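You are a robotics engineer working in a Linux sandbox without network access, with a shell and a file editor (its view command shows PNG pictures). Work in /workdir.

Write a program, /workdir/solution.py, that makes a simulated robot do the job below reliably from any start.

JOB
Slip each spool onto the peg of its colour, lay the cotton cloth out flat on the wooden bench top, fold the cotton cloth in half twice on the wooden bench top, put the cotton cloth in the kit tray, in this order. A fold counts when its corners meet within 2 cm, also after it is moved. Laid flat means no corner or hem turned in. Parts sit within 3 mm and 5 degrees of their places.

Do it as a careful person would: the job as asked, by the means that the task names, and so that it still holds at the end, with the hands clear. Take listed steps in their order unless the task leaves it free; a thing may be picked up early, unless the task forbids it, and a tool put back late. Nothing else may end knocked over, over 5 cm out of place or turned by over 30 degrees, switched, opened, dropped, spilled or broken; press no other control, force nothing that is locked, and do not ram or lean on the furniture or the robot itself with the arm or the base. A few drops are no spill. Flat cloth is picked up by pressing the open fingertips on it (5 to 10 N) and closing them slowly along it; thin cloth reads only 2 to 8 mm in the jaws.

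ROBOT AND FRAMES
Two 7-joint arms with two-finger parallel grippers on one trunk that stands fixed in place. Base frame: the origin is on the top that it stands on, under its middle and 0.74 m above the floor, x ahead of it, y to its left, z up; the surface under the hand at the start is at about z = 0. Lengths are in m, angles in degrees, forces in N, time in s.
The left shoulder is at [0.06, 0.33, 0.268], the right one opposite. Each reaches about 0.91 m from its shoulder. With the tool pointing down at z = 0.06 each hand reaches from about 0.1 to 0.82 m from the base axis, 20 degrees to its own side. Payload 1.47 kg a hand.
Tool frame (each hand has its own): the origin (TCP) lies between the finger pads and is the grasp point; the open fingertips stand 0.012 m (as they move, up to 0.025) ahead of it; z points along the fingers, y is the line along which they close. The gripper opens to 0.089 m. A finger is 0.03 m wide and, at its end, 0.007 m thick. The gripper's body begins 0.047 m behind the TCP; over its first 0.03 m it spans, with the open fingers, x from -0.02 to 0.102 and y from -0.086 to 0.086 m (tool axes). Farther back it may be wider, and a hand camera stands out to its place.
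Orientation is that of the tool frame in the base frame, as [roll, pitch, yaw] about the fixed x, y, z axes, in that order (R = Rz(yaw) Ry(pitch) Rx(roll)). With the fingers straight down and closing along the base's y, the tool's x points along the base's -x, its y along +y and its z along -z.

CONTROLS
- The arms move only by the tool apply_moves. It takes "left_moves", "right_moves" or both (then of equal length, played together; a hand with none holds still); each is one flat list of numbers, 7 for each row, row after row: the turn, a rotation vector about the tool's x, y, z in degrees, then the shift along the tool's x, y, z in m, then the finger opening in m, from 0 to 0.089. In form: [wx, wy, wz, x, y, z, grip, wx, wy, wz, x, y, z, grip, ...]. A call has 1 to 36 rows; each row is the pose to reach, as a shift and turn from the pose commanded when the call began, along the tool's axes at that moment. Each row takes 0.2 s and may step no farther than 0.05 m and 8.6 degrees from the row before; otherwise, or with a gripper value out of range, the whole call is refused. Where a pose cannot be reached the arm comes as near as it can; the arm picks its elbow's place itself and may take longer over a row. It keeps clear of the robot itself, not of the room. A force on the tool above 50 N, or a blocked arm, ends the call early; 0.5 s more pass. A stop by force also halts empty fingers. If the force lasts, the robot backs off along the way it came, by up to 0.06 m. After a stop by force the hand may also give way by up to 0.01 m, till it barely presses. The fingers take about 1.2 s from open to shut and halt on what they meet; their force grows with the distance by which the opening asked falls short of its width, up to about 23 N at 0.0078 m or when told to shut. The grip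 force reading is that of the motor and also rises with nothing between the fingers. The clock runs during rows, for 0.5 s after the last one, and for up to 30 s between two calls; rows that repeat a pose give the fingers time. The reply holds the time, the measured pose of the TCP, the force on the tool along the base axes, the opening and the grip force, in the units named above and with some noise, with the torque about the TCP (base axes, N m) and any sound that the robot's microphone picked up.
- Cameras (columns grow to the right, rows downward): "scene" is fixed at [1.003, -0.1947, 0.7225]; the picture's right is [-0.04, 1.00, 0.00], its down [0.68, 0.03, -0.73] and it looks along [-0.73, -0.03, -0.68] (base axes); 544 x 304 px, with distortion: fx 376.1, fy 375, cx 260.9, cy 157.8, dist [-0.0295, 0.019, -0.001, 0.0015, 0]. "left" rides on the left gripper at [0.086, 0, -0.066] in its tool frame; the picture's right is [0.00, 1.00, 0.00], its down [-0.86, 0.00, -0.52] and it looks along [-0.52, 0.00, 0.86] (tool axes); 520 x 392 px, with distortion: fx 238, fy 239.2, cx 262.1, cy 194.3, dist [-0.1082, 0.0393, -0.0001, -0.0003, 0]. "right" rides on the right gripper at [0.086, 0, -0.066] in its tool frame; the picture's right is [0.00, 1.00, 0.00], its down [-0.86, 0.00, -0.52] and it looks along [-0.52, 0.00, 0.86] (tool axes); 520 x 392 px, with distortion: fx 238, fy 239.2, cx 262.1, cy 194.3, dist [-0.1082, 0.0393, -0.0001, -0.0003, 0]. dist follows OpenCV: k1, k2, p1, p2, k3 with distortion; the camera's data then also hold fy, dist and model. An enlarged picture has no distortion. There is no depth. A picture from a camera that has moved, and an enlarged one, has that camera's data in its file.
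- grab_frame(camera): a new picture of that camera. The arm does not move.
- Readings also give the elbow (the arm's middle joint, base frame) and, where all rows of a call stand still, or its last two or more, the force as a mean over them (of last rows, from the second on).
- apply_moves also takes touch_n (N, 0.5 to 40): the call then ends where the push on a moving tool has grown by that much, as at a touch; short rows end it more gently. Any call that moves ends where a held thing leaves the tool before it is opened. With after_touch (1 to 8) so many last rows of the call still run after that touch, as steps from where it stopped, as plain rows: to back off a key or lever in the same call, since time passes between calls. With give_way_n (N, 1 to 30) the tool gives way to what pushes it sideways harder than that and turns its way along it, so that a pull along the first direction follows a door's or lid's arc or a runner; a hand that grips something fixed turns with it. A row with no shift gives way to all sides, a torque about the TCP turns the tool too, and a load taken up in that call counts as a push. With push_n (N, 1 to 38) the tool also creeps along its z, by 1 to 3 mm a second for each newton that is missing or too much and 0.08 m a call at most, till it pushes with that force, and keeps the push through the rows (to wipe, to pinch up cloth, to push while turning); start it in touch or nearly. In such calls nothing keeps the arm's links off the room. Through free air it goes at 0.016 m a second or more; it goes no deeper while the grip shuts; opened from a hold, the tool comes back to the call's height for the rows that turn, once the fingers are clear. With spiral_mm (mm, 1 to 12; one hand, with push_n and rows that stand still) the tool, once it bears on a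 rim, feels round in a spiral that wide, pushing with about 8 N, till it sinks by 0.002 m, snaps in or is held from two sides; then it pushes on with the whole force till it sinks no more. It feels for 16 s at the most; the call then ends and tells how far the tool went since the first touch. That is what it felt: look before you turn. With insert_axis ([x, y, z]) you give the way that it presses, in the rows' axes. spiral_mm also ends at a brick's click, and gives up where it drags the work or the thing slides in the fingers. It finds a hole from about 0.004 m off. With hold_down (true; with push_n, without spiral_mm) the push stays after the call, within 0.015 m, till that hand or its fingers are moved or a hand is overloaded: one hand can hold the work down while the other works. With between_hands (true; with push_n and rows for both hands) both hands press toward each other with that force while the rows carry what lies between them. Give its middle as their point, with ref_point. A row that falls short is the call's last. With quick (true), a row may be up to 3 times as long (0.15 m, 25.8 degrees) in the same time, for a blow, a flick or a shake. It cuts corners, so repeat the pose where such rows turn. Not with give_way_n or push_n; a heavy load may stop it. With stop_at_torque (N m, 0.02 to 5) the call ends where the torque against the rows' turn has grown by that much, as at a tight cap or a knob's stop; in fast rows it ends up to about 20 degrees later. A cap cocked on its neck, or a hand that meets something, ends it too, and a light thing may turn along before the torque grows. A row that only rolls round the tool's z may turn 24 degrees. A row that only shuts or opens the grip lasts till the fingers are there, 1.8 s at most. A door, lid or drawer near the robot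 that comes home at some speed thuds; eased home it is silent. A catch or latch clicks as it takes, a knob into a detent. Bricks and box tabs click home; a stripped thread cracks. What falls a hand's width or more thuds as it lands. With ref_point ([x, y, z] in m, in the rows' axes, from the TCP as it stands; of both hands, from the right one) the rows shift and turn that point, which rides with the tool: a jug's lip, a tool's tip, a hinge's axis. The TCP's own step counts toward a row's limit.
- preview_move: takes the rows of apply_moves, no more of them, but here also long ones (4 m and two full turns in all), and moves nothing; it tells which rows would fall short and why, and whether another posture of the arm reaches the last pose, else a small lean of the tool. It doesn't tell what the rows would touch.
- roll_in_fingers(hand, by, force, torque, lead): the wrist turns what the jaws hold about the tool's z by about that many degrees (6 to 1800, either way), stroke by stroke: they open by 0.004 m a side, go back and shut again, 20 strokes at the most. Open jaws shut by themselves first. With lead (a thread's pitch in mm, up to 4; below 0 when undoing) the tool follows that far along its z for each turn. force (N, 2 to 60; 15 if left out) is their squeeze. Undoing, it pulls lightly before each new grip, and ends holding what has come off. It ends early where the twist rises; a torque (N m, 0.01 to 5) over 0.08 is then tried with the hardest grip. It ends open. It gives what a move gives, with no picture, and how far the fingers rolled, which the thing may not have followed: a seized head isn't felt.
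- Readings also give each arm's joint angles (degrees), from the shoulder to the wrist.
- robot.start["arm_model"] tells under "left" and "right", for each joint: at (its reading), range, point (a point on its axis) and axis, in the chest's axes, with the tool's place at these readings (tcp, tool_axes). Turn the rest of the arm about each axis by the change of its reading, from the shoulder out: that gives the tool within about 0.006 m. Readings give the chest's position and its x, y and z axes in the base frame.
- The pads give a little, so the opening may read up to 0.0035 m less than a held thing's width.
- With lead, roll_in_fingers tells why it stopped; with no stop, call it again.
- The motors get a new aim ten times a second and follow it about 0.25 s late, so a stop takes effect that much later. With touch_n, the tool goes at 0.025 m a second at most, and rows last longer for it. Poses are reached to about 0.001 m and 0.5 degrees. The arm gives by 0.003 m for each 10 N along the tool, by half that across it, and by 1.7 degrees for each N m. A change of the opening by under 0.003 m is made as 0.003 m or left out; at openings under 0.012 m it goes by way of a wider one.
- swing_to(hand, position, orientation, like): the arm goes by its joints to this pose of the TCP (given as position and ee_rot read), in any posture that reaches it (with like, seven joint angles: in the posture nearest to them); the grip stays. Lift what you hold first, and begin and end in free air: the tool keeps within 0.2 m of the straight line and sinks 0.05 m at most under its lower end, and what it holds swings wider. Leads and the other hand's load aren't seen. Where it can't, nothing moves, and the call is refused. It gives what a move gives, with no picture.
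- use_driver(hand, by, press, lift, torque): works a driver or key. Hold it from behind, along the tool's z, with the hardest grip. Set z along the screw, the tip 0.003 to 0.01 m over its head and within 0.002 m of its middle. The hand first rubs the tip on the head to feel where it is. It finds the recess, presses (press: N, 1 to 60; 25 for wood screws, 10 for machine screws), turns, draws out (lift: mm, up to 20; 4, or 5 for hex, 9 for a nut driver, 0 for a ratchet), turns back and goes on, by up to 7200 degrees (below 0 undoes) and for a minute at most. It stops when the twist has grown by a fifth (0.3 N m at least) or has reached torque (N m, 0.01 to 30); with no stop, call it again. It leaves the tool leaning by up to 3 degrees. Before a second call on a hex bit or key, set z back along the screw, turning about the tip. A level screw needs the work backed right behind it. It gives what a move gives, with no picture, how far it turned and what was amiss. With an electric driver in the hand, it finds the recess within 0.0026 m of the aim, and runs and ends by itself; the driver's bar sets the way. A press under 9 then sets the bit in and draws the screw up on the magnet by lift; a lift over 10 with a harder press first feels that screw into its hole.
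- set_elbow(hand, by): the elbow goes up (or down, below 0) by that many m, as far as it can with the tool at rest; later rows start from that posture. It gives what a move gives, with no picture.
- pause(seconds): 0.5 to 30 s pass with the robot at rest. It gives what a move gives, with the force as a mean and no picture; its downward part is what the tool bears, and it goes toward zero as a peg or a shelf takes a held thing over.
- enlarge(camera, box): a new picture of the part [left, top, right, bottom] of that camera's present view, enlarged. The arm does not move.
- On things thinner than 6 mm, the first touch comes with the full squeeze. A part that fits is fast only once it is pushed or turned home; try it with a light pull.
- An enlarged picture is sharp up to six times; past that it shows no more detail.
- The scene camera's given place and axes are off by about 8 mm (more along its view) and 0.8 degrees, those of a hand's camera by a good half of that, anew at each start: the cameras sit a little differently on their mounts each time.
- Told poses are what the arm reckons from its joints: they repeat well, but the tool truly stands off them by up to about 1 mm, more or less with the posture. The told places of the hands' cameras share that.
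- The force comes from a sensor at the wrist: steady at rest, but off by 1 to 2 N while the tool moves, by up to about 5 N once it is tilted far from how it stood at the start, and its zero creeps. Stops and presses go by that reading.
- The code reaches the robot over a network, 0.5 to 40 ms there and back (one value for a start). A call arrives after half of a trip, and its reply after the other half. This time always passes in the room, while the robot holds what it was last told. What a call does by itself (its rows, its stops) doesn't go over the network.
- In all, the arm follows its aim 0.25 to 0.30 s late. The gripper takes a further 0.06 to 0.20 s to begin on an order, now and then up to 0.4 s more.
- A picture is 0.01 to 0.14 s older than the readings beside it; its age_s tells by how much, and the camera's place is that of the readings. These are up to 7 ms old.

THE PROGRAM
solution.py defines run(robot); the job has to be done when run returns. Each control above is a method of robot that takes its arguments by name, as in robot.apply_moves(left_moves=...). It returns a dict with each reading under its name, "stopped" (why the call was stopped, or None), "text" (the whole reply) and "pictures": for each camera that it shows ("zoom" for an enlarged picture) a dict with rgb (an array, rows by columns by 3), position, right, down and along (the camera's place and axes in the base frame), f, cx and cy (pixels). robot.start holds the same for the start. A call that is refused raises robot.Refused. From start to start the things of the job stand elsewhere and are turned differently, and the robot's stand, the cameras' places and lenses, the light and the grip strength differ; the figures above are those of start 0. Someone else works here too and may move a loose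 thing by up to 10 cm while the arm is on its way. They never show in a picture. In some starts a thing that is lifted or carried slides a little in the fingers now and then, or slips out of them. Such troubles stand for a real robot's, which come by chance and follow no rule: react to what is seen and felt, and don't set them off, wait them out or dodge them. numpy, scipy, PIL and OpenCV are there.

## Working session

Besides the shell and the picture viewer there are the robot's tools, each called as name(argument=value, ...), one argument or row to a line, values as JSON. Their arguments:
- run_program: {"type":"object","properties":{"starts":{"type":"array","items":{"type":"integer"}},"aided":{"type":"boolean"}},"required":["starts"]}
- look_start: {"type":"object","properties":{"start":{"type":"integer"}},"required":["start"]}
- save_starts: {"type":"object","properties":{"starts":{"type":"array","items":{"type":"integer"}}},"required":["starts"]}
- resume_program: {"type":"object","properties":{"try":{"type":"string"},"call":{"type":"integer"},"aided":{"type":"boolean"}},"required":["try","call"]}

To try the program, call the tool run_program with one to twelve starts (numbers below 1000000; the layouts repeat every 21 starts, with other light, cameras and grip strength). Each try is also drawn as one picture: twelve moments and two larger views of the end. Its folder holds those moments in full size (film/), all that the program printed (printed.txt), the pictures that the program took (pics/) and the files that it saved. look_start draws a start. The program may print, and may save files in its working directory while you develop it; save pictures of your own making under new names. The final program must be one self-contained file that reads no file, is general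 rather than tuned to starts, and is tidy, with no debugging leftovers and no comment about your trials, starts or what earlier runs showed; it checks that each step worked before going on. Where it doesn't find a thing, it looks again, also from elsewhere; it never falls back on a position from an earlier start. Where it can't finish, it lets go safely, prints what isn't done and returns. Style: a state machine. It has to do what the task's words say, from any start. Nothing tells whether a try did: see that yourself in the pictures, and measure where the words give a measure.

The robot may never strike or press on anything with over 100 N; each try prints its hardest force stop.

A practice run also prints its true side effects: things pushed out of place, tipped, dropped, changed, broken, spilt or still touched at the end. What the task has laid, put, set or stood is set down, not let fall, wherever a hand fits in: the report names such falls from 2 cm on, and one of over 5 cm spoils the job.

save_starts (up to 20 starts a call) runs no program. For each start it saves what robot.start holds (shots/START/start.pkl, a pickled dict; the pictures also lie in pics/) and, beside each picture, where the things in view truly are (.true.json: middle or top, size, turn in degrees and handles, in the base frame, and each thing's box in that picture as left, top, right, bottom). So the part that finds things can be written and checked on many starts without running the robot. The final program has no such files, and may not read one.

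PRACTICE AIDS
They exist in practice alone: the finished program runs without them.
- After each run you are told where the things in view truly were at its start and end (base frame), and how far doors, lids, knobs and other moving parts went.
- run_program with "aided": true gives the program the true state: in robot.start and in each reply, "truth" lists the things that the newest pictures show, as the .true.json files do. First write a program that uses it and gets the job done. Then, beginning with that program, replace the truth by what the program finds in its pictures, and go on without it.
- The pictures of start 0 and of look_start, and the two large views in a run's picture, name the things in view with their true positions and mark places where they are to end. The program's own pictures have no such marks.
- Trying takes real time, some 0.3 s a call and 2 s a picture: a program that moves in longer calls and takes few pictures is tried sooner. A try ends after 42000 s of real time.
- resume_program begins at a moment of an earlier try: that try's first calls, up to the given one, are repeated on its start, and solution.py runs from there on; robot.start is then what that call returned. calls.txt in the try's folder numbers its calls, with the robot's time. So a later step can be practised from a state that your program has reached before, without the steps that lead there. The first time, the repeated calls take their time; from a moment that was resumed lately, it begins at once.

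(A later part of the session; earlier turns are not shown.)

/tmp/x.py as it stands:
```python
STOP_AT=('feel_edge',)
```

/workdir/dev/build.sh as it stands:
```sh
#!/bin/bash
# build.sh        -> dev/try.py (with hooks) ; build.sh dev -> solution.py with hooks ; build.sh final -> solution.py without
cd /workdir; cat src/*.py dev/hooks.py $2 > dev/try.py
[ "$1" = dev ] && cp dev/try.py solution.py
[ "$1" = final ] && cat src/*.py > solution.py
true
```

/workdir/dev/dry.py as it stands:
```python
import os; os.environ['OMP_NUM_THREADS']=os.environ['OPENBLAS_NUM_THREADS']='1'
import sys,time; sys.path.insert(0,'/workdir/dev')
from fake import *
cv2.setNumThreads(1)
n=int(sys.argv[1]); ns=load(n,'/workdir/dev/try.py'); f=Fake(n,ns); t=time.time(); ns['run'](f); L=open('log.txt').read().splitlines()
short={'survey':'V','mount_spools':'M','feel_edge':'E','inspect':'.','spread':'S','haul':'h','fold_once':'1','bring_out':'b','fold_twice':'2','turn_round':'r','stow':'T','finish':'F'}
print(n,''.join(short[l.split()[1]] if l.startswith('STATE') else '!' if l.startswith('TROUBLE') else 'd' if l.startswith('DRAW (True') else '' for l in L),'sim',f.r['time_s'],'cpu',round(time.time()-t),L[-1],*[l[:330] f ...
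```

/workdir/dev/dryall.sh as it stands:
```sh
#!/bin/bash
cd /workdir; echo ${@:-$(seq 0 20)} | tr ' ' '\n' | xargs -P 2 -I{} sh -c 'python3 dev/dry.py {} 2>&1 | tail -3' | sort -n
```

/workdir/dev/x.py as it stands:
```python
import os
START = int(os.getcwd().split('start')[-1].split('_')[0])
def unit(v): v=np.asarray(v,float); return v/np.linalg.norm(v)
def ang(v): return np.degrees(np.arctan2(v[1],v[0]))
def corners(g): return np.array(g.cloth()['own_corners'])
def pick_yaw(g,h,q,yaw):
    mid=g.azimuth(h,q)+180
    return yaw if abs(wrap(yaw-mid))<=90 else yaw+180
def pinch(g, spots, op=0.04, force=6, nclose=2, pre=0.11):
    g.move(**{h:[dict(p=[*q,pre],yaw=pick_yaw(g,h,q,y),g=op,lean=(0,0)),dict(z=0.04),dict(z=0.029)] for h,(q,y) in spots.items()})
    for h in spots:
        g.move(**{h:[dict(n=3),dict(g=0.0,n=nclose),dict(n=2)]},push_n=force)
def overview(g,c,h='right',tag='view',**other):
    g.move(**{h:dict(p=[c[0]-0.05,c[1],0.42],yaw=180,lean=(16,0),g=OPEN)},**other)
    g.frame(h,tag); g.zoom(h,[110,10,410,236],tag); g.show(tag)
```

```bash
cd /workdir; cat src/g_cloth.py
```

```text
# ---------------------------------------------------------------- laying the cloth flat

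Grip = collections.namedtuple('Grip', 'cost way state')
Spot = collections.namedtuple('Spot', 'place outward deeper jaws')
Spot.__doc__ = """Where to pinch, the heading from there out over the hem, the shift for a second try, and the opening of the fingers."""


def middle_of(pair):
    return (pair['left'] + pair['right']) / 2


def abreast(middle, heading, span, z, yaws, **more):
    """Waypoints for both hands, `span` apart along `heading` (from right to left); yaws count from that heading."""
    return {h: dict(p=[*(middle + SIDE[h] * towards(heading) * span / 2), z], yaw=heading + yaws[h], **more) for h in HANDS}


def in_turn(*steps):
    return {hand: [step[hand] for step in steps] for hand in steps[0]}


def both(*ways):
    return {hand: list(ways) for hand in HANDS}


class Fingers:
    """Pinching cloth up from the bench, sliding it along under pressed fingertips, and letting go of it."""
    JAWS = 0.05
    ONE_LAYER = 0.0014

    def __init__(self, rig, place):
        self.rig, self.place = rig, place

    def grips(self, hand, spot, closing, jaws=JAWS, skews=(0,)):
        """The ways to stand the open fingers on this spot, closing along this heading, each with its cost and the arm's state."""
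        found, azimuth = [], self.rig.arm[hand].azimuth(spot)
        for side, skew, lean in itertools.product((90, -90), skews, (0, 12, -12, 24, -24)):
            yaw = closing + side + skew
            way = dict(tip=[*(spot + 0.008 * np.sign(lean) * towards(yaw)), 0.008], yaw=yaw, lean=lean * towards(yaw), grip=jaws)
            pose = self.rig.pose_at(hand, way)
            q = self.rig.posture(hand, pose)
            if q is not None:
                found.append(Grip(abs(lean) / 12 + abs(skew) / 12 + abs(wrap(yaw - azimuth - 180)) / 200, way, (pose, q)))
        return found

    def stances(self, grips):
        """The safe ways to use one of these grips for each hand at once, the cheapest for each set of yaws."""
        rig, found = self.rig, set()
        for picks in sorted(itertools.product(*grips.values()), key=lambda picks: sum(grip.cost for grip in picks)):
            ways = {hand: grip.way for hand, grip in zip(grips, picks)}
            yaws = tuple(way['yaw'] for way in ways.values())
            if yaws not in found and rig.gap_in({hand: grip.state for hand, grip in zip(grips, picks)}) > -0.003:
                state = rig.stance(self.hover(ways))
                if state and rig.can(self.descent(ways), state=state):
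                    found.add(yaws)
                    yield ways

    @staticmethod
    def hover(ways):
        return {hand: at_height(way, 0.075, ease=True) for hand, way in ways.items()}

    @staticmethod
    def descent(ways):
        return {hand: [at_height(way, way['tip'][2] + 0.014), way] for hand, way in ways.items()}

    def pinch(self, ways, deeper):
        """From above these waypoints, pinches the cloth up. A hand that stays empty tries again, shifted by `deeper`."""
        rig = self.rig
        for _ in range(3):
            rig.go(self.descent(ways))
            rig.move({h: [dict(rows=5), dict(grip=0.0)] for h in ways}, push_n=7)
            if any(rig.width(h) > 0.018 for h in ways):
                rig.move({h: [dict(rows=2, grip=rig.width(h) * (rig.width(h) > 0.018)), dict(grip=0.0)] for h in ways}, push_n=7)
            rig.move({h: dict(by=[0, 0, 0.014], grip=0.0, rows=2) for h in ways})
            ways = {h: dict(way, tip=np.add(way['tip'], [*deeper[h], 0]), grip=way['grip'] + 0.006)
                    for h, way in ways.items() if rig.width(h) < self.ONE_LAYER}
            if not ways:
                return
            rig.move({h: [dict(grip=way['grip']), at_height(way, 0.03)] for h, way in ways.items()})
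        raise Trouble('the fingers did not get hold of the cloth')

    def carry(self, ways):
        self.rig.go(ways)
        if any(map(self.rig.empty, ways)):
            raise Trouble('the cloth slipped out of the fingers')

    def slide(self, ways, paths):
        """Presses the fingertips on the cloth at these waypoints and takes it along the paths. Returns whether they could."""
        rig, hover = self.rig, self.hover(ways)
        paths = {hand: [dict(rows=5), *path, dict(rows=2)] for hand, path in paths.items()}
        off = {hand: [dict(by=[0, 0, 0.02]), dict(z=0.11, ease=True)] for hand in ways}
        stages = self.descent(ways), paths, off
        if not (rig.reach(hover, *stages) if len(ways) == 2 else self.place.alone(*hover.popitem(), *stages)):
            return False
        rig.go(stages[0])
        rig.go(paths, push_n=5)
        rig.go(off)
        return True

    def let_go(self, home):
        """Lowers whatever cloth is still held onto the bench, opens the fingers and lifts the hands off."""
        rig = self.rig
        shut = [hand for hand in HANDS if rig.grip[hand] < 0.004]

        def attempt(*choices, **options):
            for ways in choices:
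                with contextlib.suppress(Trouble):
                    return rig.move({hand: ways for hand in shut}, **options)

        if shut:
            middle = np.mean([rig.position(hand) for hand in shut], axis=0)
            if middle[2] > 0.12:
                attempt(*([dict(by=[*(share * (home - middle[:2])), 0], ease=True), dict(z=0.08, ease=True)] for share in (1, 0.5, 0)))
            attempt(dict(z=0.036, step=0.005, ease=True), touch_n=5)
            rig.open(shut, 0.02)
            for hand in shut:
                with contextlib.suppress(Trouble):
                    rig.move({hand: dict(by=-0.04 * rig.axes(hand)[:, 2])})
        rig.rise(HANDS, 0.12)


class Spreading:
    """Hangs the cloth from the corners of a hem and draws it onto the bench till that hem is past the front edge.

    Let go there, the hem falls open by its own weight; then the cloth is slid back onto the bench.
    """
    TAUT = 0.327
    BEYOND = 0.023
    DEPTH = SIZE + 0.014
    THIN = 0.04

    def __init__(self, rig, place, fingers):
        self.rig, self.place, self.fingers = rig, place, fingers
        self.laid = self.drawn = False
        self.area, self.stale = 0.0, 0
        self.dice = np.random.default_rng(0)

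    def lanes(self):
        return self.place.lanes(self.DEPTH, SIZE / 2)

    def home(self):
        return np.array([self.rig.front - self.DEPTH / 2, self.lanes()[0]])

    def expect_layers(self):
        """After a fold that failed, the corners of the outline are several layers thick, so a fresh grip comes first."""
        self.area, self.stale = SIZE ** 2, 4

    @staticmethod
    def spot(corner, first):
        """The spot for the first or the second corner of a hem."""
        bisector, turn = bearing(corner.inward + corner.onward), 45 if first else -45
        inset = 0.014 if corner.clean > 0.4 else 0.022
        return Spot(corner.place + inset * towards(bisector - turn) + (Fingers.JAWS / 2 + 0.005) * towards(bisector + turn),
                    bisector + turn + 180, 0.005 * towards(bisector), Fingers.JAWS)

    def top_layer(self, cloth):
        """Two spots some way apart within the outline, for light pinches that take only what lies on top."""
        inner = cloth.inner(0.022)
        axis = np.linalg.eigh(np.cov(cloth.outline.T))[1][:, 1]
        for turn in (0, 40, -40) if len(inner) else ():
            along, aside = towards(bearing(axis) + turn), self.dice.uniform(-0.06, 0.06)
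            places = [inner[np.linalg.norm(inner - cloth.centre - aside * perp(along) - k * along, axis=1).argmin()] for k in (-0.115, 0.115)]
            yield [Spot(place, bearing(along) - 90, 0.004 * unit(cloth.centre - place), self.THIN) for place in places]

    def choices(self, cloth):
        """Pairs of spots to hang the cloth from, as (worth, first, second), the best first.

        A nearly flat cloth is taken by its worst corners. The longer it has not opened up, the more a fresh grip is worth.
        """
        def sideways(a, b):
            forward, sideward = perp(unit(a.place - b.place))
            return 0.3 * self.laid * (abs(sideward) - max(forward, 0))

        nearly = cloth.area > (0.85 if self.stale else 0.96) * SIZE ** 2
        hems = nearly and cloth.flawed_hems() or cloth.hems()
        pairs = [(worth + sideways(a, b), self.spot(a, True), self.spot(b, False)) for worth, a, b in hems]
        if self.stale and not nearly:
            pairs += [(1 + 0.6 * self.stale, *spots) for spots in self.top_layer(cloth)]
        return sorted((pair for pair in pairs if max(spot.place[0] for spot in pair[1:]) < self.rig.front - 0.005), key=lambda pair: -pair[0])

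    def spread(self, cloth, skip):
        """Lays the cloth by the likeliest pair of spots; if both hands cannot get at it, draws one corner nearer."""
        self.stale = 0 if cloth.area > self.area + 0.01 else self.stale + 1
        self.area = cloth.area
        pairs = self.choices(cloth)
        for worth, a, b in pairs[skip:7]:
            if self.drawn or self.laid or skip or worth > pairs[0][0] - 0.25:
                if dist(a.place, b.place) > 0.15 and any(self.lay_by(*share) for share in self.shares(a, b)):
                    self.stale = -1 if a.jaws == self.THIN else self.stale
                    return
        home, pulls = self.home(), []
        for _, a, b in sorted(cloth.hems(), key=lambda hem: -hem[0])[:1]:
            ends = self.shares(a, b)[0][1]
            for hand in sorted(HANDS, key=lambda h: -self.awkward(h, ends[h].place)):
                pulls.append((ends[hand], ends[hand] is a, home + [-0.02, 0.14 * SIDE[hand]]))
        pulls += [(corner, True, home) for corner in sorted(cloth.corners(), key=lambda corner: -corner.clean)]
        pulls.sort(key=lambda pull: unit(pull[2] - pull[0].place) @ unit(pull[0].place - cloth.centre) < -0.1)
        if not any(self.draw(*pull) for pull in pulls if pull[0].place[0] < self.rig.front):
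            raise Trouble('no corner of the cloth is in reach')

    def awkward(self, hand, place):
        return self.place.strain(hand, place, 0.26, 0.6) + self.place.strain(OTHER[hand], place, 0.28, np.inf)

    @staticmethod
    def shares(a, b):
        """The ways to share out the ends of a hem between the hands, each with the heading that the hem then faces."""
        leftwards = unit(b.place - a.place)[1]
        ways = [(leftwards + 0.35, 0, dict(left=b, right=a)), (-leftwards - 0.35, 180, dict(left=a, right=b))]
        return [way[1:] for way in sorted(ways, key=lambda way: -way[0]) if way[0] > -0.95]

    def hoist(self, ways, middle, span, yaws):
        """From these pinches up into the hang, turning the line between the hands on the way."""
        tips = {h: np.array(ways[h]['tip'][:2]) for h in HANDS}
        heading = 90 + wrap(bearing(tips['left'] - tips['right']) - 90)
        first, last = np.array([*middle_of(tips), heading, dist(*tips.values())]), np.array([*middle, 90, span])
        steps = [{h: dict(z=0.1, grip=0.0, ease=True) for h in HANDS}]
        for share in np.linspace(0, 1, 3 + int(abs(heading - 90) / 40))[1:]:
            x, y, turned, apart = first + share * (last - first)
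            own = {h: yaws[h] - (1 - share) * wrap(yaws[h] + heading - ways[h]['yaw']) for h in HANDS}
            steps.append(abreast(np.array([x, y]), turned, apart, 0.1 + 0.275 * share ** 0.6, own, lean=(0, 0), ease=True))
        return in_turn(*steps)

    def lay_by(self, facing, spots):
        """Lays the cloth by these two spots. Returns whether the hands could get at them.

        Only a cloth that hangs wide and long is let go past the edge: a bunched one could pull itself off the bench.
        """
        rig, fingers = self.rig, self.fingers
        span = np.clip(dist(spots['left'].place, spots['right'].place) - 0.008, 0.155, 0.29)
        grips = {h: fingers.grips(h, spot.place, spot.outward, spot.jaws, (0, 25, -25)) for h, spot in spots.items()}
        stretch = {'left': dict(by=[0, 0.345 - span, 0], ease=True)}
        off = both(dict(grip=0.03, rows=3), dict(by=[0.012, 0, 0.035], step=0.015), dict(z=0.11, ease=True))
        for ways, lane in ((ways, lane) for ways in itertools.islice(fingers.stances(grips), 14) for lane in self.lanes()[:7:3]):
            yaws = {h: ways[h]['yaw'] + facing - spots[h].outward - 90 for h in HANDS}
            hang = self.hoist(ways, [rig.front - 0.27, lane + (span - self.TAUT) / 2], span, yaws)
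            stages = fingers.descent(ways), hang, stretch, self.lay_path(lane, yaws, self.TAUT, self.BEYOND), off
            if rig.reach(fingers.hover(ways), *stages):
                break
        else:
            return False
        fingers.pinch(ways, {h: spot.deeper for h, spot in spots.items()})
        fingers.carry(hang)
        for force in (1.2, 2.5):
            if span < 0.3:
                rig.move({'left': dict(by=[0, 0.345 - span, 0], ease=True)}, touch_n=force)
                span = dist(rig.position('left'), rig.position('right'))
        depth = hanging_depth(self.place.eyes.scene(), *(rig.position(h) + fingertips(rig.pose(h)) for h in HANDS))
        ends = (self.BEYOND, -0.07) if depth > 0.25 and span > 0.26 else (-0.07, -0.12)
        paths = [self.lay_path(lane, yaws, span - 0.003, beyond, lean) for beyond in ends for lean in (22, 10)]
        fingers.carry(next((path for path in paths if rig.can(path, off)), paths[0]))
        rig.move(off)
        self.place.cloth_at, self.laid, self.drawn = np.array([rig.front - 0.15, lane]), True, False
        return True

    def lay_path(self, lane, yaws, span, beyond, lean=22):
        """From the hang down onto the bench, till the fingertips are this far beyond its front edge."""
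        def at(x, z, lean, **more):
            return abreast(np.array([x, lane]), 90, span, z, yaws, lean=(lean, 0), ease=True, **more)

        end = self.rig.front + beyond - 0.009
        start = max(end - 0.345, 0.285)
        return in_turn(at(start, 0.365, 0, step=0.025), at(start, 0.365, 0, rows=6), at(start + 0.02, 0.335, 0, step=0.02),
                       at(start + 0.07, 0.305, 0, step=0.025), at(end - 0.03, 0.075, lean, step=0.035), at(end, 0.032, lean, step=0.015))

    def draw(self, corner, first, target):
        """Draws a corner towards the target with one hand."""
        rig, fingers = self.rig, self.fingers
        inward = unit(corner.inward + corner.onward)
        spots = [self.spot(corner, first)[:2], self.spot(corner, not first)[:2], (corner.place + 0.03 * inward, bearing(inward) + 90)]
        t = unit(target - corner.place)
        end = corner.place + t * np.clip(0.6 * dist(target, corner.place), 0.1, 0.28)
        turn = np.clip(wrap(bearing(t) - bearing(-inward)), -50, 50)
        options = [(grip.cost + 0.5 * rank, hand, grip.way) for rank, spot in enumerate(spots) for hand in HANDS for grip in fingers.grips(hand, *spot)]
        for (_, hand, way), share in itertools.product(sorted(options, key=lambda option: option[0]), (1, 0)):
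            yaw = way['yaw'] + share * turn
            path = {hand: [dict(z=0.07, grip=0.0, step=0.02, ease=True),
                           dict(p=[*(end - 0.04 * t), 0.07], yaw=yaw, lean=(0, 0), step=0.025, ease=True),
                           dict(p=[*end, 0.031], step=0.02, ease=True)]}
            if self.place.alone(hand, fingers.hover({hand: way})[hand], fingers.descent({hand: way}), path):
                fingers.pinch({hand: way}, {hand: 0.005 * inward})
                rig.go(path)
                rig.move({hand: [dict(grip=0.025, rows=2), dict(z=0.11, ease=True)]})
                self.place.cloth_at, self.laid, self.drawn = (self.place.cloth_at + end) / 2, False, True
                return True
        return False

    def hauls(self, cloth):
        """How far each of the rear corners has to go back for the whole cloth to fit on the bench."""
        ahead = np.array([cloth.outline[np.argmax(cloth.outline @ [-1, SIDE[h]]), 0] for h in HANDS]) - self.rig.front + self.DEPTH
        return dict(zip(HANDS, ahead if np.ptp(ahead) < 0.04 else [ahead.mean()] * 2))

    def haul(self, cloth):
        """Slides a cloth that hangs over the front edge back onto the bench, by its rear corners."""
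        rig, shifts = self.rig, self.hauls(cloth)
        extra = max(0.015 - min(shifts.values()), 0)
        for inset, turn in itertools.product((0.025, 0.045), (0, 60, -60)):
            inner, ways, paths = cloth.inner(inset), {}, {}
            for h in HANDS if len(inner) else ():
                spot, by = inner[np.argmax(inner @ [-1, SIDE[h]])], [-shifts[h] - extra, 0.002 * SIDE[h]]
                yaw = rig.arm[h].azimuth(spot) + 180 + SIDE[h] * turn
                leans = [rig.arm[h].ease(np.array([*place, 0.03, yaw, 0, 0, 0]), 21)[4:6] for place in (spot, spot + by)]
                ways[h] = dict(tip=[*spot, 0.008], yaw=yaw, lean=max(leans, key=np.linalg.norm), grip=0.012)
                paths[h] = [dict(by=[*by, 0], step=0.008)]
            if ways and any(self.fingers.slide({h: ways[h] for h in hands}, {h: paths[h] for h in hands})
                            for hands in [HANDS] + [[h] for h in HANDS] * (inset > 0.03 and turn < 0)):
                self.place.cloth_at = self.place.cloth_at - [sum(shifts.values()) / 4, 0]
                return
        raise Trouble('the rear of the cloth is out of reach')
```

```bash
cd /workdir; cat src/h_folds.py; cat dev/hooks.py dev/topple.py
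```

```text
# ---------------------------------------------------------------- folding and stowing

def ends_of(corners):
    """The rear and the front corners of a rectangle, each as a dict by hand."""
    pairs = min((np.roll(corners, k, axis=0) for k in range(4)), key=lambda c: unit(c[0] + c[1] - c[2] - c[3])[0]).reshape(2, 2, 2)
    return [dict(zip(('right', 'left'), sorted(pair, key=lambda corner: corner[1]))) for pair in pairs]


def sideways(tips, z, heading=90, tilt=52, roll=0, toe=0, **more):
    """Waypoints for tilted hands that point at each other, `heading` running from the right one to the left one.

    Without roll, one finger of each lies above the other, and the cameras are on the side where the held cloth trails.
    Tilt and toe may be given for each hand.
    """
    ways = {}
    for h, tilt, toe in zip(HANDS, np.broadcast_to(tilt, 2), np.broadcast_to(toe, 2)):
        yaw, lean = heading - 90 - SIDE[h] * (roll + toe), tilt * towards(heading - 90 - SIDE[h] * (90 + toe))
        ways[h] = dict(p=[*tips[h], z] - finger_reach(0) * tool_axes(yaw, *lean)[:, 2], yaw=yaw, lean=lean, **more)
    return ways


def held(span, setting, **more):
    """Waypoints for hands that hold an edge of the cloth between them: its middle, its heading, the roll, two tilts and two toes."""
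    x, y, z, heading, roll, *angles = setting
    tips = {h: [x, y] + SIDE[h] * towards(heading) * span / 2 for h in HANDS}
    return sideways(tips, z, heading, angles[:2], roll, angles[2:], grip=0.0, **more)


class Brink:
    """Layers of cloth stay in register if they are clamped by their faces, so their end is slid out over the bench's front edge."""
    STICK_OUT = 0.025
    FINGER_LINE = 0.021
    DEEP = 0.022
    TOE = 6
    JAWS, JAMMED = 0.08, 0.006

    def __init__(self, rig, place, fingers):
        self.rig, self.place, self.fingers = rig, place, fingers
        self.sides = dict.fromkeys(HANDS, 0.0)

    def stick_out(self, corner):
        return corner[0] - self.rig.front

    def ends(self, corners, length):
        """The rear and front corners of a cloth of about this length. Those that droop over the edge are placed as if they did not."""
        rear, front = ends_of(corners)
        for h in HANDS:
            seen = dist(front[h], rear[h])
            if self.stick_out(front[h]) < 0.003:
                self.sides[h] = seen
            known = self.sides[h] if abs(self.sides[h] - length) < 0.02 else length + 0.002
            front[h] = rear[h] + unit(front[h] - rear[h]) * max(seen, known)
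        return rear, front

    def ready(self, front):
        return all(abs(self.stick_out(corner) - self.STICK_OUT) < 0.0075 for corner in front.values())

    def ideal(self, lane, length):
        """The rear and front corners of a cloth folded to this length, with its end sticking out."""
        x = self.rig.front + self.STICK_OUT
        return [{h: np.array([x - back, lane + SIDE[h] * SIZE / 4]) for h in HANDS} for back in (length, 0)]

    def bring(self, rear, front):
        """Slides the folded cloth till its front end sticks out evenly."""
        end = middle_of(front)
        run = unit(end - middle_of(rear) + dist(end, middle_of(rear)) * perp(unit(front['right'] - front['left'])))
        out, inset = self.stick_out(end), max(0.065, self.stick_out(end) + 0.035)
        spot = end - inset * run
        shift = self.STICK_OUT - out + inset * (run[0] - 1)
        for hand, yaw in itertools.product(HANDS[::-1], (180, 90, 270)):
            way = dict(tip=[*spot, 0.012], yaw=yaw + bearing(run), lean=(0, 0), grip=OPEN)
            if self.fingers.slide({hand: way}, {hand: [dict(by=[shift, 0, 0], yaw=yaw, step=0.006, rows=4)]}):
                self.place.cloth_at = self.place.cloth_at + [shift, 0]
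                return
        raise Trouble('the end of the cloth is out of reach')

    def tips(self, front):
        return {h: np.array([self.rig.front + self.FINGER_LINE, front[h][1] - SIDE[h] * self.DEEP]) for h in HANDS}

    def stages(self, front):
        """The waypoints for clamping these corners: hover, slip the fingers over them, shut.

        The fingers go in further at first, so that the lower ones rise straight up and unbend a corner that droops.
        """
        def at(out, aside, z, grip=self.JAWS, **more):
            return sideways({h: tip + [out, SIDE[h] * aside] for h, tip in self.tips(front).items()}, z, toe=self.TOE, grip=grip, **more)

        enter = in_turn(at(0.015, 0.035, -0.01), at(0, 0.028, -0.01, step=0.01), at(0, -0.022, -0.01, step=0.013))
        return at(0.025, 0.04, 0.073), enter, in_turn(at(0, 0, 0.003, 0.03, rows=6), at(0, 0, 0.003, 0.0))

    def clamp(self, front, *stages):
        """Clamps these corners, if the stages can follow. Returns whether it did."""
        rig = self.rig
        hover, enter, shut = self.stages(front)
        if not rig.reach(hover, enter, shut, *stages):
            return False
        try:
            rig.go(enter)
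            self.fingers.carry(shut)
            if max(map(rig.width, HANDS)) > self.JAMMED:
                raise Trouble('a corner is doubled up between the fingers')
        except Trouble:
            rig.move({h: [dict(grip=self.JAWS), enter[h][0], hover[h]] for h in HANDS})
            raise
        return True

    def allows(self, front, *stages):
        hover, *more = self.stages(front)
        state = self.rig.stance(hover)
        return bool(state and self.rig.can(*more, *stages, state=state))

    @staticmethod
    def release(heading, out, up):
        """Opens the fingers and draws the lower ones out from under the cloth."""
        return {h: [dict(grip=0.018), dict(by=[*(out * SIDE[h] * towards(heading)), up], step=0.01), dict(by=[0, 0, 0.065])] for h in HANDS}


class Folding:
    """The two folds."""
    DRAW_DOWN = [(0.235, 0.195, 0), (0.145, 0.168, 0), (0.085, 0.125, 3), (0.015, 0.048, 10), (0, 0.028, 10)]
    TURN_OVER = [(0.003, 0.012), (0.06, 0.024), (0.2, 0.065), (0.35, 0.114), (0.5, 0.162),
                 (0.56, 0.162), (0.7, 0.117), (0.82, 0.079), (0.94, 0.04), (1, 0.0195)]

    def __init__(self, rig, place, fingers, brink):
        self.rig, self.place, self.fingers, self.brink = rig, place, fingers, brink

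    def first(self, corners):
        """Pinches the cloth up along its middle line and draws the hanging halves onto the bench, to lie square to its front edge.

        If it can be done, the front half goes underneath: its corners curl downwards and so do not catch on the bench.
        """
        rig, fingers = self.rig, self.fingers
        middles = (corners + np.roll(corners, 1, axis=0)) / 2
        lines = sorted(((middles[k], middles[k - 2]) for k in range(4)), key=lambda ends: (ends[0] - ends[1]) @ [1, -2])
        lanes = list(itertools.islice(filter(self.workable, self.place.lanes(SIZE + 0.012, SIZE / 4 + 0.01)), 3))
        off = both(dict(grip=0.02), dict(by=[0, 0.035, 0.008], rows=3), dict(z=0.12, lean=(0, 0), ease=True))
        for left, right in lines[:3]:
            across, middle, span = unit(left - right), (left + right) / 2, dist(left, right) - 0.032
            heading = bearing(across) % 360
            stances = fingers.stances({h: fingers.grips(h, middle + SIDE[h] * across * span / 2, heading + 90, 0.045) for h in HANDS})
            for slant, lane, ways in itertools.product((0, 25, 35), lanes, stances):
                centre = np.array([rig.front - 0.012 - SIZE / 2, lane])
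                lift, lay = self.draw_down(middle, heading, span - 0.003, {h: ways[h]['yaw'] - heading for h in HANDS}, centre, slant)
                if rig.reach(fingers.hover(ways), fingers.descent(ways), lift, lay, off):
                    fingers.pinch(ways, {h: -0.004 * SIDE[h] * across for h in HANDS})
                    fingers.carry(lift)
                    fingers.carry(lay)
                    rig.move(off)
                    self.place.cloth_at = centre
                    return
        raise Trouble('there is no way to make the first fold')

    def draw_down(self, middle, heading, span, yaws, centre, slant):
        """One stage that lifts the middle line and turns it square to the front edge, and one that lays the halves down to the left.

        With a slant, the left hand keeps its wrist away from the right arm.
        """
        def at(to_go):
            return centre + [0, SIZE / 4 - 0.01 - to_go]

        start, top = at(self.DRAW_DOWN[0][0]), self.DRAW_DOWN[0][1] + 0.015
        lift = [abreast(middle + (start - middle) * share ** 2, heading + (180 - heading) * share, span, top, yaws, grip=0.0, step=0.028, ease=True)
                for share in np.linspace(0, 1, 2 + int(abs(180 - heading) / 15))]
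        lay = [abreast(at(to_go), 180, span, z, yaws, lean=(0, -lean), step=0.022, ease=True, rows=1 if k else 5)
               for k, (to_go, z, lean) in enumerate(self.DRAW_DOWN)]
        for step in lift[1:] + lay[:-2] if slant else ():
            step['left']['lean'] = 0, -slant
        return in_turn(*lift), in_turn(*lay)

    def workable(self, lane):
        """Whether the second fold can be made in this lane, even if the cloth lies a little off."""
        ends = (self.brink.ideal(lane + off, SIZE) for off in (-0.012, 0.012))
        return all(any(self.brink.allows(front, *stages) for stages in self.turn_overs(rear, front)) for rear, front in ends)

    def turn_overs(self, rear, front):
        """Ways to turn the clamped end over onto the rear end and let go of it."""
        brink = self.brink
        first = brink.tips(front)
        last = {h: rear[h] + [brink.stick_out(front[h]) - brink.FINGER_LINE + 0.001, -SIDE[h] * (brink.DEEP + 0.003)] for h in HANDS}
        for bulge, tilt in itertools.product((12, 0), (48, 42, 36)):
            path = [sideways({h: first[h] + k * (last[h] - first[h]) for h in HANDS}, z, tilt=52 + bulge * np.sin(np.pi * k) + (tilt - 52) * k,
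                             roll=180 * k, toe=brink.TOE * (1 - k), grip=0.0, step=0.018) for k, z in self.TURN_OVER]
            yield in_turn(*path), brink.release(90, 0.035, 0.013)

    def second(self, rear, front):
        for path, release in self.turn_overs(rear, front):
            if self.brink.clamp(front, path, release):
                self.fingers.carry(path)
                self.rig.move(release)
                self.place.cloth_at = middle_of(rear) + [SIZE / 4, 0]
                return
        raise Trouble('there is no way to make the second fold')


class Stowing:
    """Turns the folded cloth so that its open end sticks out, clamps all layers there, and lays it in the tray."""
    LIFT = [(0.001, 0.012, 0, 52, Brink.TOE), (0.01, 0.024, 8, 52, Brink.TOE), (0.08, 0.11, 50, 58, 0), (0.15, 0.19, 90, 60, 0)]
    LAY = [(0.19, 0.24), (0.19, 0.18), (0.14, 0.16), (0.08, 0.11), (0.02, 0.052), (0, 0.025)]
    LAG = 13

    def __init__(self, rig, place, fingers, brink):
        self.rig, self.place, self.fingers, self.brink = rig, place, fingers, brink

    def workable(self, lane):
        """Whether the cloth can be taken to the tray from this lane, even if it lies a little off."""
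        brink = self.brink
        fronts = (brink.ideal(lane + off, SIZE / 2)[1] for off in (-0.01, 0.01))
        return all(brink.allows(front) and any(brink.allows(front, *stages) for stages in self.journeys(front)) for front in fronts)

    def turn_round(self, rear, front):
        rig, centre = self.rig, (middle_of(rear) + middle_of(front)) / 2
        askew = bearing(middle_of(front) - middle_of(rear))
        for lane in filter(self.workable, self.place.lanes(SIZE / 2 + 0.012, SIZE / 4 + 0.01, centre[1])[:10]):
            pivot = np.array([rig.front - 0.155, self.place.lanes(0.29, 0.13, lane)[0]])
            end = np.array([rig.front - SIZE / 4 - 0.005, lane])
            for hand, sense in itertools.product(HANDS[::-1], (1, -1)):
                yaw = 90 * round(rig.arm[hand].azimuth(pivot) / 90) + 180 - 90 * sense
                way = dict(tip=[*centre, 0.014], yaw=yaw + askew, lean=(0, 0), grip=OPEN)
                path = [dict(by=[*(pivot - centre), 0], yaw=yaw, step=0.009), *(dict(yaw=yaw + sense * (turn + self.LAG), rows=10) for turn in (55, 118, 180)),
                        dict(by=[*(end - pivot), 0], step=0.008)]
                if self.fingers.slide({hand: way}, {hand: path}):
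                    self.place.cloth_at = end
                    return
        raise Trouble('there is no way to turn the folded cloth round')

    def layings(self, span):
        """Ways to lay the hanging cloth in the large compartment, the squarest first, as the first and the last setting of the hands."""
        rig, tray, (run, height) = self.rig, self.place.tray, self.LAY[0]
        square = (bearing(tray.along) - 45) % 90 + 45
        headings = sorted((abs(askew) / 6 + abs(axis + askew - 90) / 30, axis + askew)
                          for axis in (square - 90, square, square + 90) for askew in (0, 8, -8, 15, -15))
        for (_, heading), (roll, rolled) in itertools.product(headings[:7], ((140, 180), (90, 0))):
            start, end = (tray.bay + (SIZE / 4 - to_go) * towards(heading - 90 + rolled) for to_go in (run, 0))
            lasts = (np.array([*end, self.LAY[-1][1], heading, rolled, left, right, 0, 0]) for right in (24, 32, 42) for left in (46, 34))
            for last in itertools.islice((last for last in lasts if rig.stance(held(span, last), spare=0.004)), 4):
                left, right = last[5:7]
                firsts = (np.array([*start, height, heading, roll, *angles])
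                          for angles in ((left, right, 0, 0), (left, 50, 0, 20), (left, 40, 0, -25), (left, 55, 0, -45), (60, 50, 30, 20)))
                for first in itertools.islice((first for first in firsts if rig.stance(held(span, first), spare=0.01)), 2):
                    yield first, last

    def journeys(self, front):
        """Ways to carry the clamped cloth to the tray, lay it down and let go of it."""
        tips, (run, height) = self.brink.tips(front), self.LAY[0]
        (x, y), span = middle_of(tips), dist(*tips.values()) - 0.006
        lift = [[x - back, y, z, 90, roll, tilt, tilt, toe, toe] for back, z, roll, tilt, toe in self.LIFT]
        for first, last in self.layings(span):
            top = np.array([*lift[-1][:2], height, 90, first[4], 52, 52, 0, 0])
            over = [top + np.r_[[k] * 5, [min(2 * k, 1)] * 4] * (first - top) for k in np.linspace(0, 1, 5)]
            lay = [last + to_go / run * (first - last) for to_go, _ in self.LAY]
            for setting, (_, z) in zip(lay, self.LAY):
                setting[2] = z
            yield (in_turn(*(held(span, setting, step=0.021) for setting in lift + over)),
                   in_turn(*(held(span, setting, step=0.016, rows=1 if k else 6) for k, setting in enumerate(lay))),
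                   self.brink.release(last[3], 0.027, 0.027))

    def stow(self, front):
        for journey, lay, release in self.journeys(front):
            if self.brink.clamp(front, journey, lay, release):
                self.fingers.carry(journey)
                self.place.cloth_at = self.place.tray.bay
                self.fingers.carry(lay)
                self.rig.move(release)
                return
        raise Trouble('there is no way to carry the cloth to the tray')


# ---- development hooks (not part of the final program)
import os, pickle, time, traceback
START = int(os.getcwd().split('start')[-1].split('_')[0])
_LOG = open('log.txt', 'w')
def log(*a): print(' '.join(map(str, a)).replace('np.float64', '').replace('np.', ''), file=_LOG, flush=True)
def print(*a, **k):
    import builtins
    builtins.print(*a, **(k or dict(file=_LOG, flush=True)))
def mm(x): return np.round(np.asarray(x, float) * 1000).astype(int).tolist()
class Dev: t = 0; n = 0; truth = None; t0 = time.time(); tag = ''; job = None; why = None; cloth = None
def tcloth(): return Dev.cloth
def tspread():
    c = np.array(Dev.cloth['own_corners']); d = sorted(dist(a, b) for i, a in enumerate(c) for b in c[:i]); return mm([d[1], d[-1]])
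def show(tag=''):
    c = tcloth()
    if c: log('TRUE', tag, 'call', Dev.n, mm(c['own_corners']), 'open', c['lies_open'], 'top', c['top_z'], 'spread', tspread())
_call = Rig.call
def _logged(self, control, **kw):
    r = _call(self, control, **kw)
    Dev.n += 1
    if r.get('truth'):
        Dev.truth = r['truth']; Dev.cloth = next((t for t in Dev.truth if 'cloth' in t['name'] and 'own_corners' in t), Dev.cloth)
    if 'left_position' in r and not r.get('pictures'):
        opt = ' '.join(f'{k}={v}' for k, v in kw.items() if k not in ('left_moves', 'right_moves', 'like', 'position', 'orientation', 'hand', 'insert_axis'))
        Dev.t = r['time_s']
        for h in HANDS:
            if h + '_moves' in kw or kw.get('hand') == h:
                log(f"  [{Dev.n}] t={r['time_s']} {h[0]}{' swing' * (control == 'swing_to')} p={self.position(h).round(4).tolist()} o={[round(x) for x in self.pose(h)[3:6]]} F={r[h+'_force']} w={self.width(h)} gf={r[h+'_gripper_force']} j={[round(x) for x in self.joints(h)]} {opt} {'STOP '+r['stopped'][:110] if r['stopped'] else ''}")
        if 'spiral_mm' in kw: log('   TEXT', r.get('text', '')[-300:].replace('\n', ' '))
    return r
Rig.call = _logged
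_view = Eyes._view
def _view2(self, hand, picture):
    v = _view(self, hand, picture)
    if type(self.rig.robot).__name__ != 'Fake' or os.environ.get('KEEP'):
        pickle.dump(dict(pic=picture, cam=hand, truth=Dev.truth, wood=v.wood, fix=self.fix[hand], r={k: x for k, x in self.rig.now.items() if k not in ('pictures', 'truth', 'text', 'arm_model')}), open(f"k{Dev.n:03d}_{Dev.tag}_{hand}.pkl", 'wb'))
    return v
Eyes._view = _view2
def explain(rig,balls):
    R=Arm.RADII; out={}
    D=spatial.distance.cdist(balls['left'],balls['right'])-R[:,None]-R; out['arms%s'%(tuple(int(i) for i in np.unravel_index(D.argmin(),D.shape)),)]=D.min()
    out['rack']=(np.linalg.norm(np.maximum(balls['right'][:,:2]-[rig.RACK_FRONT,rig.right_edge-0.015],0),axis=1)-R).min()
    for h,own in balls.items():
        h=h[0]; out[h+'wall']=(own[:,0]-R).min()-rig.REAR_LIMIT
        out[h+'bench']=(np.linalg.norm(np.maximum(own[Arm.PALM,::2]-[rig.front,0],0),axis=1)-R[Arm.PALM]).min()
        out[h+'sway']=rig.ELBOW_SWAY-abs((own[5,:2]-own[2,:2])@perp(unit(own[11,:2]-own[2,:2])))
        D=spatial.distance.cdist(own,rig.things[:,:3])-R[:,None]-rig.things[:,3]; i,j=np.unravel_index(D.argmin(),D.shape); out[f"{h}{i}{'pole' if j<len(Rig.POLE) else 'spool' if j>=len(rig.things)-4 else 'rim'}"]=D.min()
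        out[h+'self']=(np.linalg.norm(own[Arm.HAND,None]-own[:3],axis=2)-R[Arm.HAND,None]-R[:3]).min()+0.015
    k=min(out,key=out.get); return f'{k}{out[k]*1000:.0f}'
class Lazy:
    def __init__(s, *a): s.a = a
    def __repr__(s): return explain(*s.a)
_inv, _gap = Arm.inverse, Rig.gap
def _inv2(self, q, position, rot, **k):
    r = _inv(self, q, position, rot, **k)
    if r is None: Dev.why = f'IK{self.hand[0]}{mm(position)}{np.round(q).astype(int).tolist()}'.replace(' ', '')
    return r
def _gap2(self, balls):
    v = _gap(self, balls)
    if v < 0:
        Dev.why = Lazy(self, dict(balls))
    return v
Arm.inverse, Rig.gap = _inv2, _gap2
def _state(name):
    f = getattr(Job, name)
    def g(self):
        Dev.job = self; Dev.tag = name + (str(self.folds) if name == 'inspect' else ''); c0 = time.process_time()
        log('STATE', name, 't', Dev.t, 'real', round(time.time() - Dev.t0))
        if name in globals().get('STOP_AT', ()) or time.time() - Dev.t0 > globals().get('MAX_REAL', 5400): return 'end'
        try:
            r = f(self)
        except Trouble as e:
            log('TROUBLE', e, [f'{x.name}:{x.lineno}' for x in traceback.extract_tb(e.__traceback__)[1:]], Dev.why); show('trouble'); raise
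        except Exception:
            log('CRASH', traceback.format_exc()); raise
        if name == 'survey':
            p = self.place; log('SURVEY', 'front', mm(self.rig.front), 'right', mm(self.rig.right_edge), 'tray', mm(p.tray.centre), 'cloth', mm(p.cloth_at), {h: (mm(x[:3]), np.degrees(x[3:]).round(2).tolist()) for h, x in p.eyes.fix.items()})
        if name == 'mount_spools': log('SPOOLS', [(mm(t['centre']), t['tilt']) for t in Dev.truth or [] if 'spool' in t['name']], 'filled', self.place.tray.filled, 'pegs', mm(list(self.place.tray.pegs.values())))
        if name == 'feel_edge': log('FRONT', round(self.rig.front, 4))
        if name == 'inspect':
            c = self.cloth; fr = c.frame()
            log('SEEN', Dev.tag, 'area', round(c.area / SIZE ** 2, 3), 'cut', int(c.cut.sum()), fr and ('corners', mm(fr[0]), 'sides', mm(np.linalg.norm(fr[0] - np.roll(fr[0], 1, 0), axis=1)), 'gaps', mm(fr[1])), '->', r); show(Dev.tag)
        if time.process_time() - c0 > 5: log('  cpu', round(time.process_time() - c0))
        return r
    setattr(Job, name, g)
for _n in Job.LIMITS: _state(_n)
def _trace(cls, name, say):
    f = getattr(cls, name)
    def g(self, *a, **k):
        try: r = f(self, *a, **k)
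        except Trouble: log(name.upper(), 'failed', say(self, None, *a, **k)); raise
        log(name.upper(), say(self, r, *a, **k)); return r
    setattr(cls, name, g)
_w = lambda s: [(s.rig.width(h), s.rig.now[h + '_gripper_force']) for h in HANDS]
_trace(Fingers, 'pinch', lambda s, r, ways, d: ({h: (mm(w['tip'][:2]), round(w['yaw']), np.round(w['lean']).tolist()) for h, w in ways.items()}, _w(s)))
_trace(Spreading, 'lay_by', lambda s, r, facing, ends: (r, facing, [(mm(ends[h].place), getattr(Dev, 'worths', {}).get(id(ends[h]), 0)) for h in HANDS], mm(s.place.cloth_at) if r else str(Dev.why)))
_trace(Spreading, 'draw', lambda s, r, c, f, t: (r, mm(c.place), round(c.clean, 2), mm(t)))
_trace(Brink, 'clamp', lambda s, r, front, *a: (r, {h: mm(x) for h, x in front.items()}, _w(s)) if r is not False else (r, Dev.why))
_trace(Folding, 'first', lambda s, r, *a: mm(s.place.cloth_at))
_trace(Stowing, 'stow', lambda s, r, *a: (mm(s.place.tray.bay), round(bearing(s.place.tray.along)), s.rig.pose('left')[3:6].round().tolist()))
_trace(Spools, 'slip_on', lambda s, r, peg, tilt: (r, np.round(peg * 1000, 1).tolist(), tilt, round(s.height(), 4)))
_share = hanging_depth
def hanging_depth(view, left, right):
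    v = _share(view, left, right); log('HANG', round(v, 3), 'span', mm(dist(left, right))); show('hang')
    pickle.dump(dict(pic=view.picture, cam='scene', truth=Dev.truth, wood=view.wood, tips=(left, right), r={}), open(f'k{Dev.n:03d}_hang_scene.pkl', 'wb')); return v
_choices = Spreading.choices
def _choices2(self, cloth):
    r = _choices(self, cloth); Dev.worths = {}
    for k, (w, a, b) in enumerate(r): Dev.worths[id(a)] = Dev.worths[id(b)] = f"{'fresh' if a.jaws < 0.045 else '#'}{k}:{w:.1f}"
    log('CHOICES', 'stale', self.stale, [(round(float(w), 1), mm(a.place), mm(b.place)) for w, a, b in r[:4]]); return r
Spreading.choices = _choices2
_trace(Spools, 'stand_up', lambda s, r, view, colour: (colour, [(mm(t['centre']), t['tilt'], t['yaw']) for t in Dev.truth or [] if 'spool' in t['name']]))
_trace(Spools, 'take_toppled', lambda s, r, spot, axis: (r, mm(spot), round(axis), s.rig.pose(s.hand)[3:6].round().tolist(), [(mm(t['centre']), t['tilt'], t['yaw']) for t in Dev.truth or [] if 'spool' in t['name'] and t['tilt'] > 5]))
_carry = Fingers.carry
def _carry2(self, ways):
    _carry(self, ways)
    if Dev.tag in ('fold_twice', 'stow') and len(ways['left']) == 2 and max(map(self.rig.width, HANDS)) > 0.005 and type(self.rig.robot).__name__ != 'Fake':
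        self.place.eyes.wide(max(HANDS, key=self.rig.width))
Fingers.carry = _carry2
_deliver = Spools.deliver
def _deliver2(self, colour, tilt):
    if START in TOPPLE_IN and not self.place.tray.loose and not hasattr(Dev, 'toppled'):
        Dev.toppled = True; rig, hand = self.rig, self.hand; rng = np.random.default_rng(START); tray = self.place.tray
        for _ in range(60):
            yaw = rng.uniform(0, 360); spot = tray.bay + rng.uniform(-0.06, 0.06, 2)
            way = dict(tip=[*spot, 0.05], yaw=yaw, lean=-(56 + tilt) * towards(yaw)); path = {hand: [dict(z=0.13), at_height(way, 0.1), way]}; off = {hand: [dict(z=0.14)]}
            with rig.minding(tray.spool_balls()): ok = rig.can(path, {hand: dict(by=[0, 0, -0.012])}, off)
            if ok:
                rig.go(path); rig.move({hand: dict(by=[0, 0, -0.02], step=0.004)}, touch_n=3); rig.move({hand: dict(grip=0.06)}); rig.go(off); log('TOPPLED on purpose'); raise Trouble('test')
    return _deliver(self, colour, tilt)
Spools.deliver = _deliver2
```

```bash
cd /workdir; echo "MAX_REAL = 4400" > /tmp/x.py; dev/build.sh x /tmp/x.py; time dev/dryall.sh 0 2 3 4 5 6 9 15 17 1
```

```text
0 VMME.Sd.S.h.1.b.2.r.b.T.F sim 318.5 cpu 32 The job is done.
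1 VMME.S.h.1.b.2.r.b.T.F sim 291.8 cpu 21 The job is done.
2 VMME.S.h.1.b.2.r.b.T.F sim 280.6 cpu 29 The job is done.
3 VMME.Sd.S.h.1.b.2.r.b.T.F sim 310.9 cpu 31 The job is done.
4 VMME.S.h.1.b.2.r.b.T.F sim 285.2 cpu 28 The job is done.
5 VMME.Sd.S.h.1.b.2.r.b.T.F sim 318.1 cpu 25 The job is done.
6 VMME.Sd.S.h.1.b.2.r.b.T.F sim 316.9 cpu 25 The job is done.
9 VMME.S.h.1.b.2.r.b.T.F sim 287.3 cpu 22 The job is done.
15 VMME.S.h.1.b.2.r.b.T.F sim 294.7 cpu 23 The job is done.
17 VMME.S.h.1.b.2.r.b.T.F sim 307.9 cpu 21 The job is done.
real	2m12.733s
user	4m12.708s
sys	0m6.249s
```

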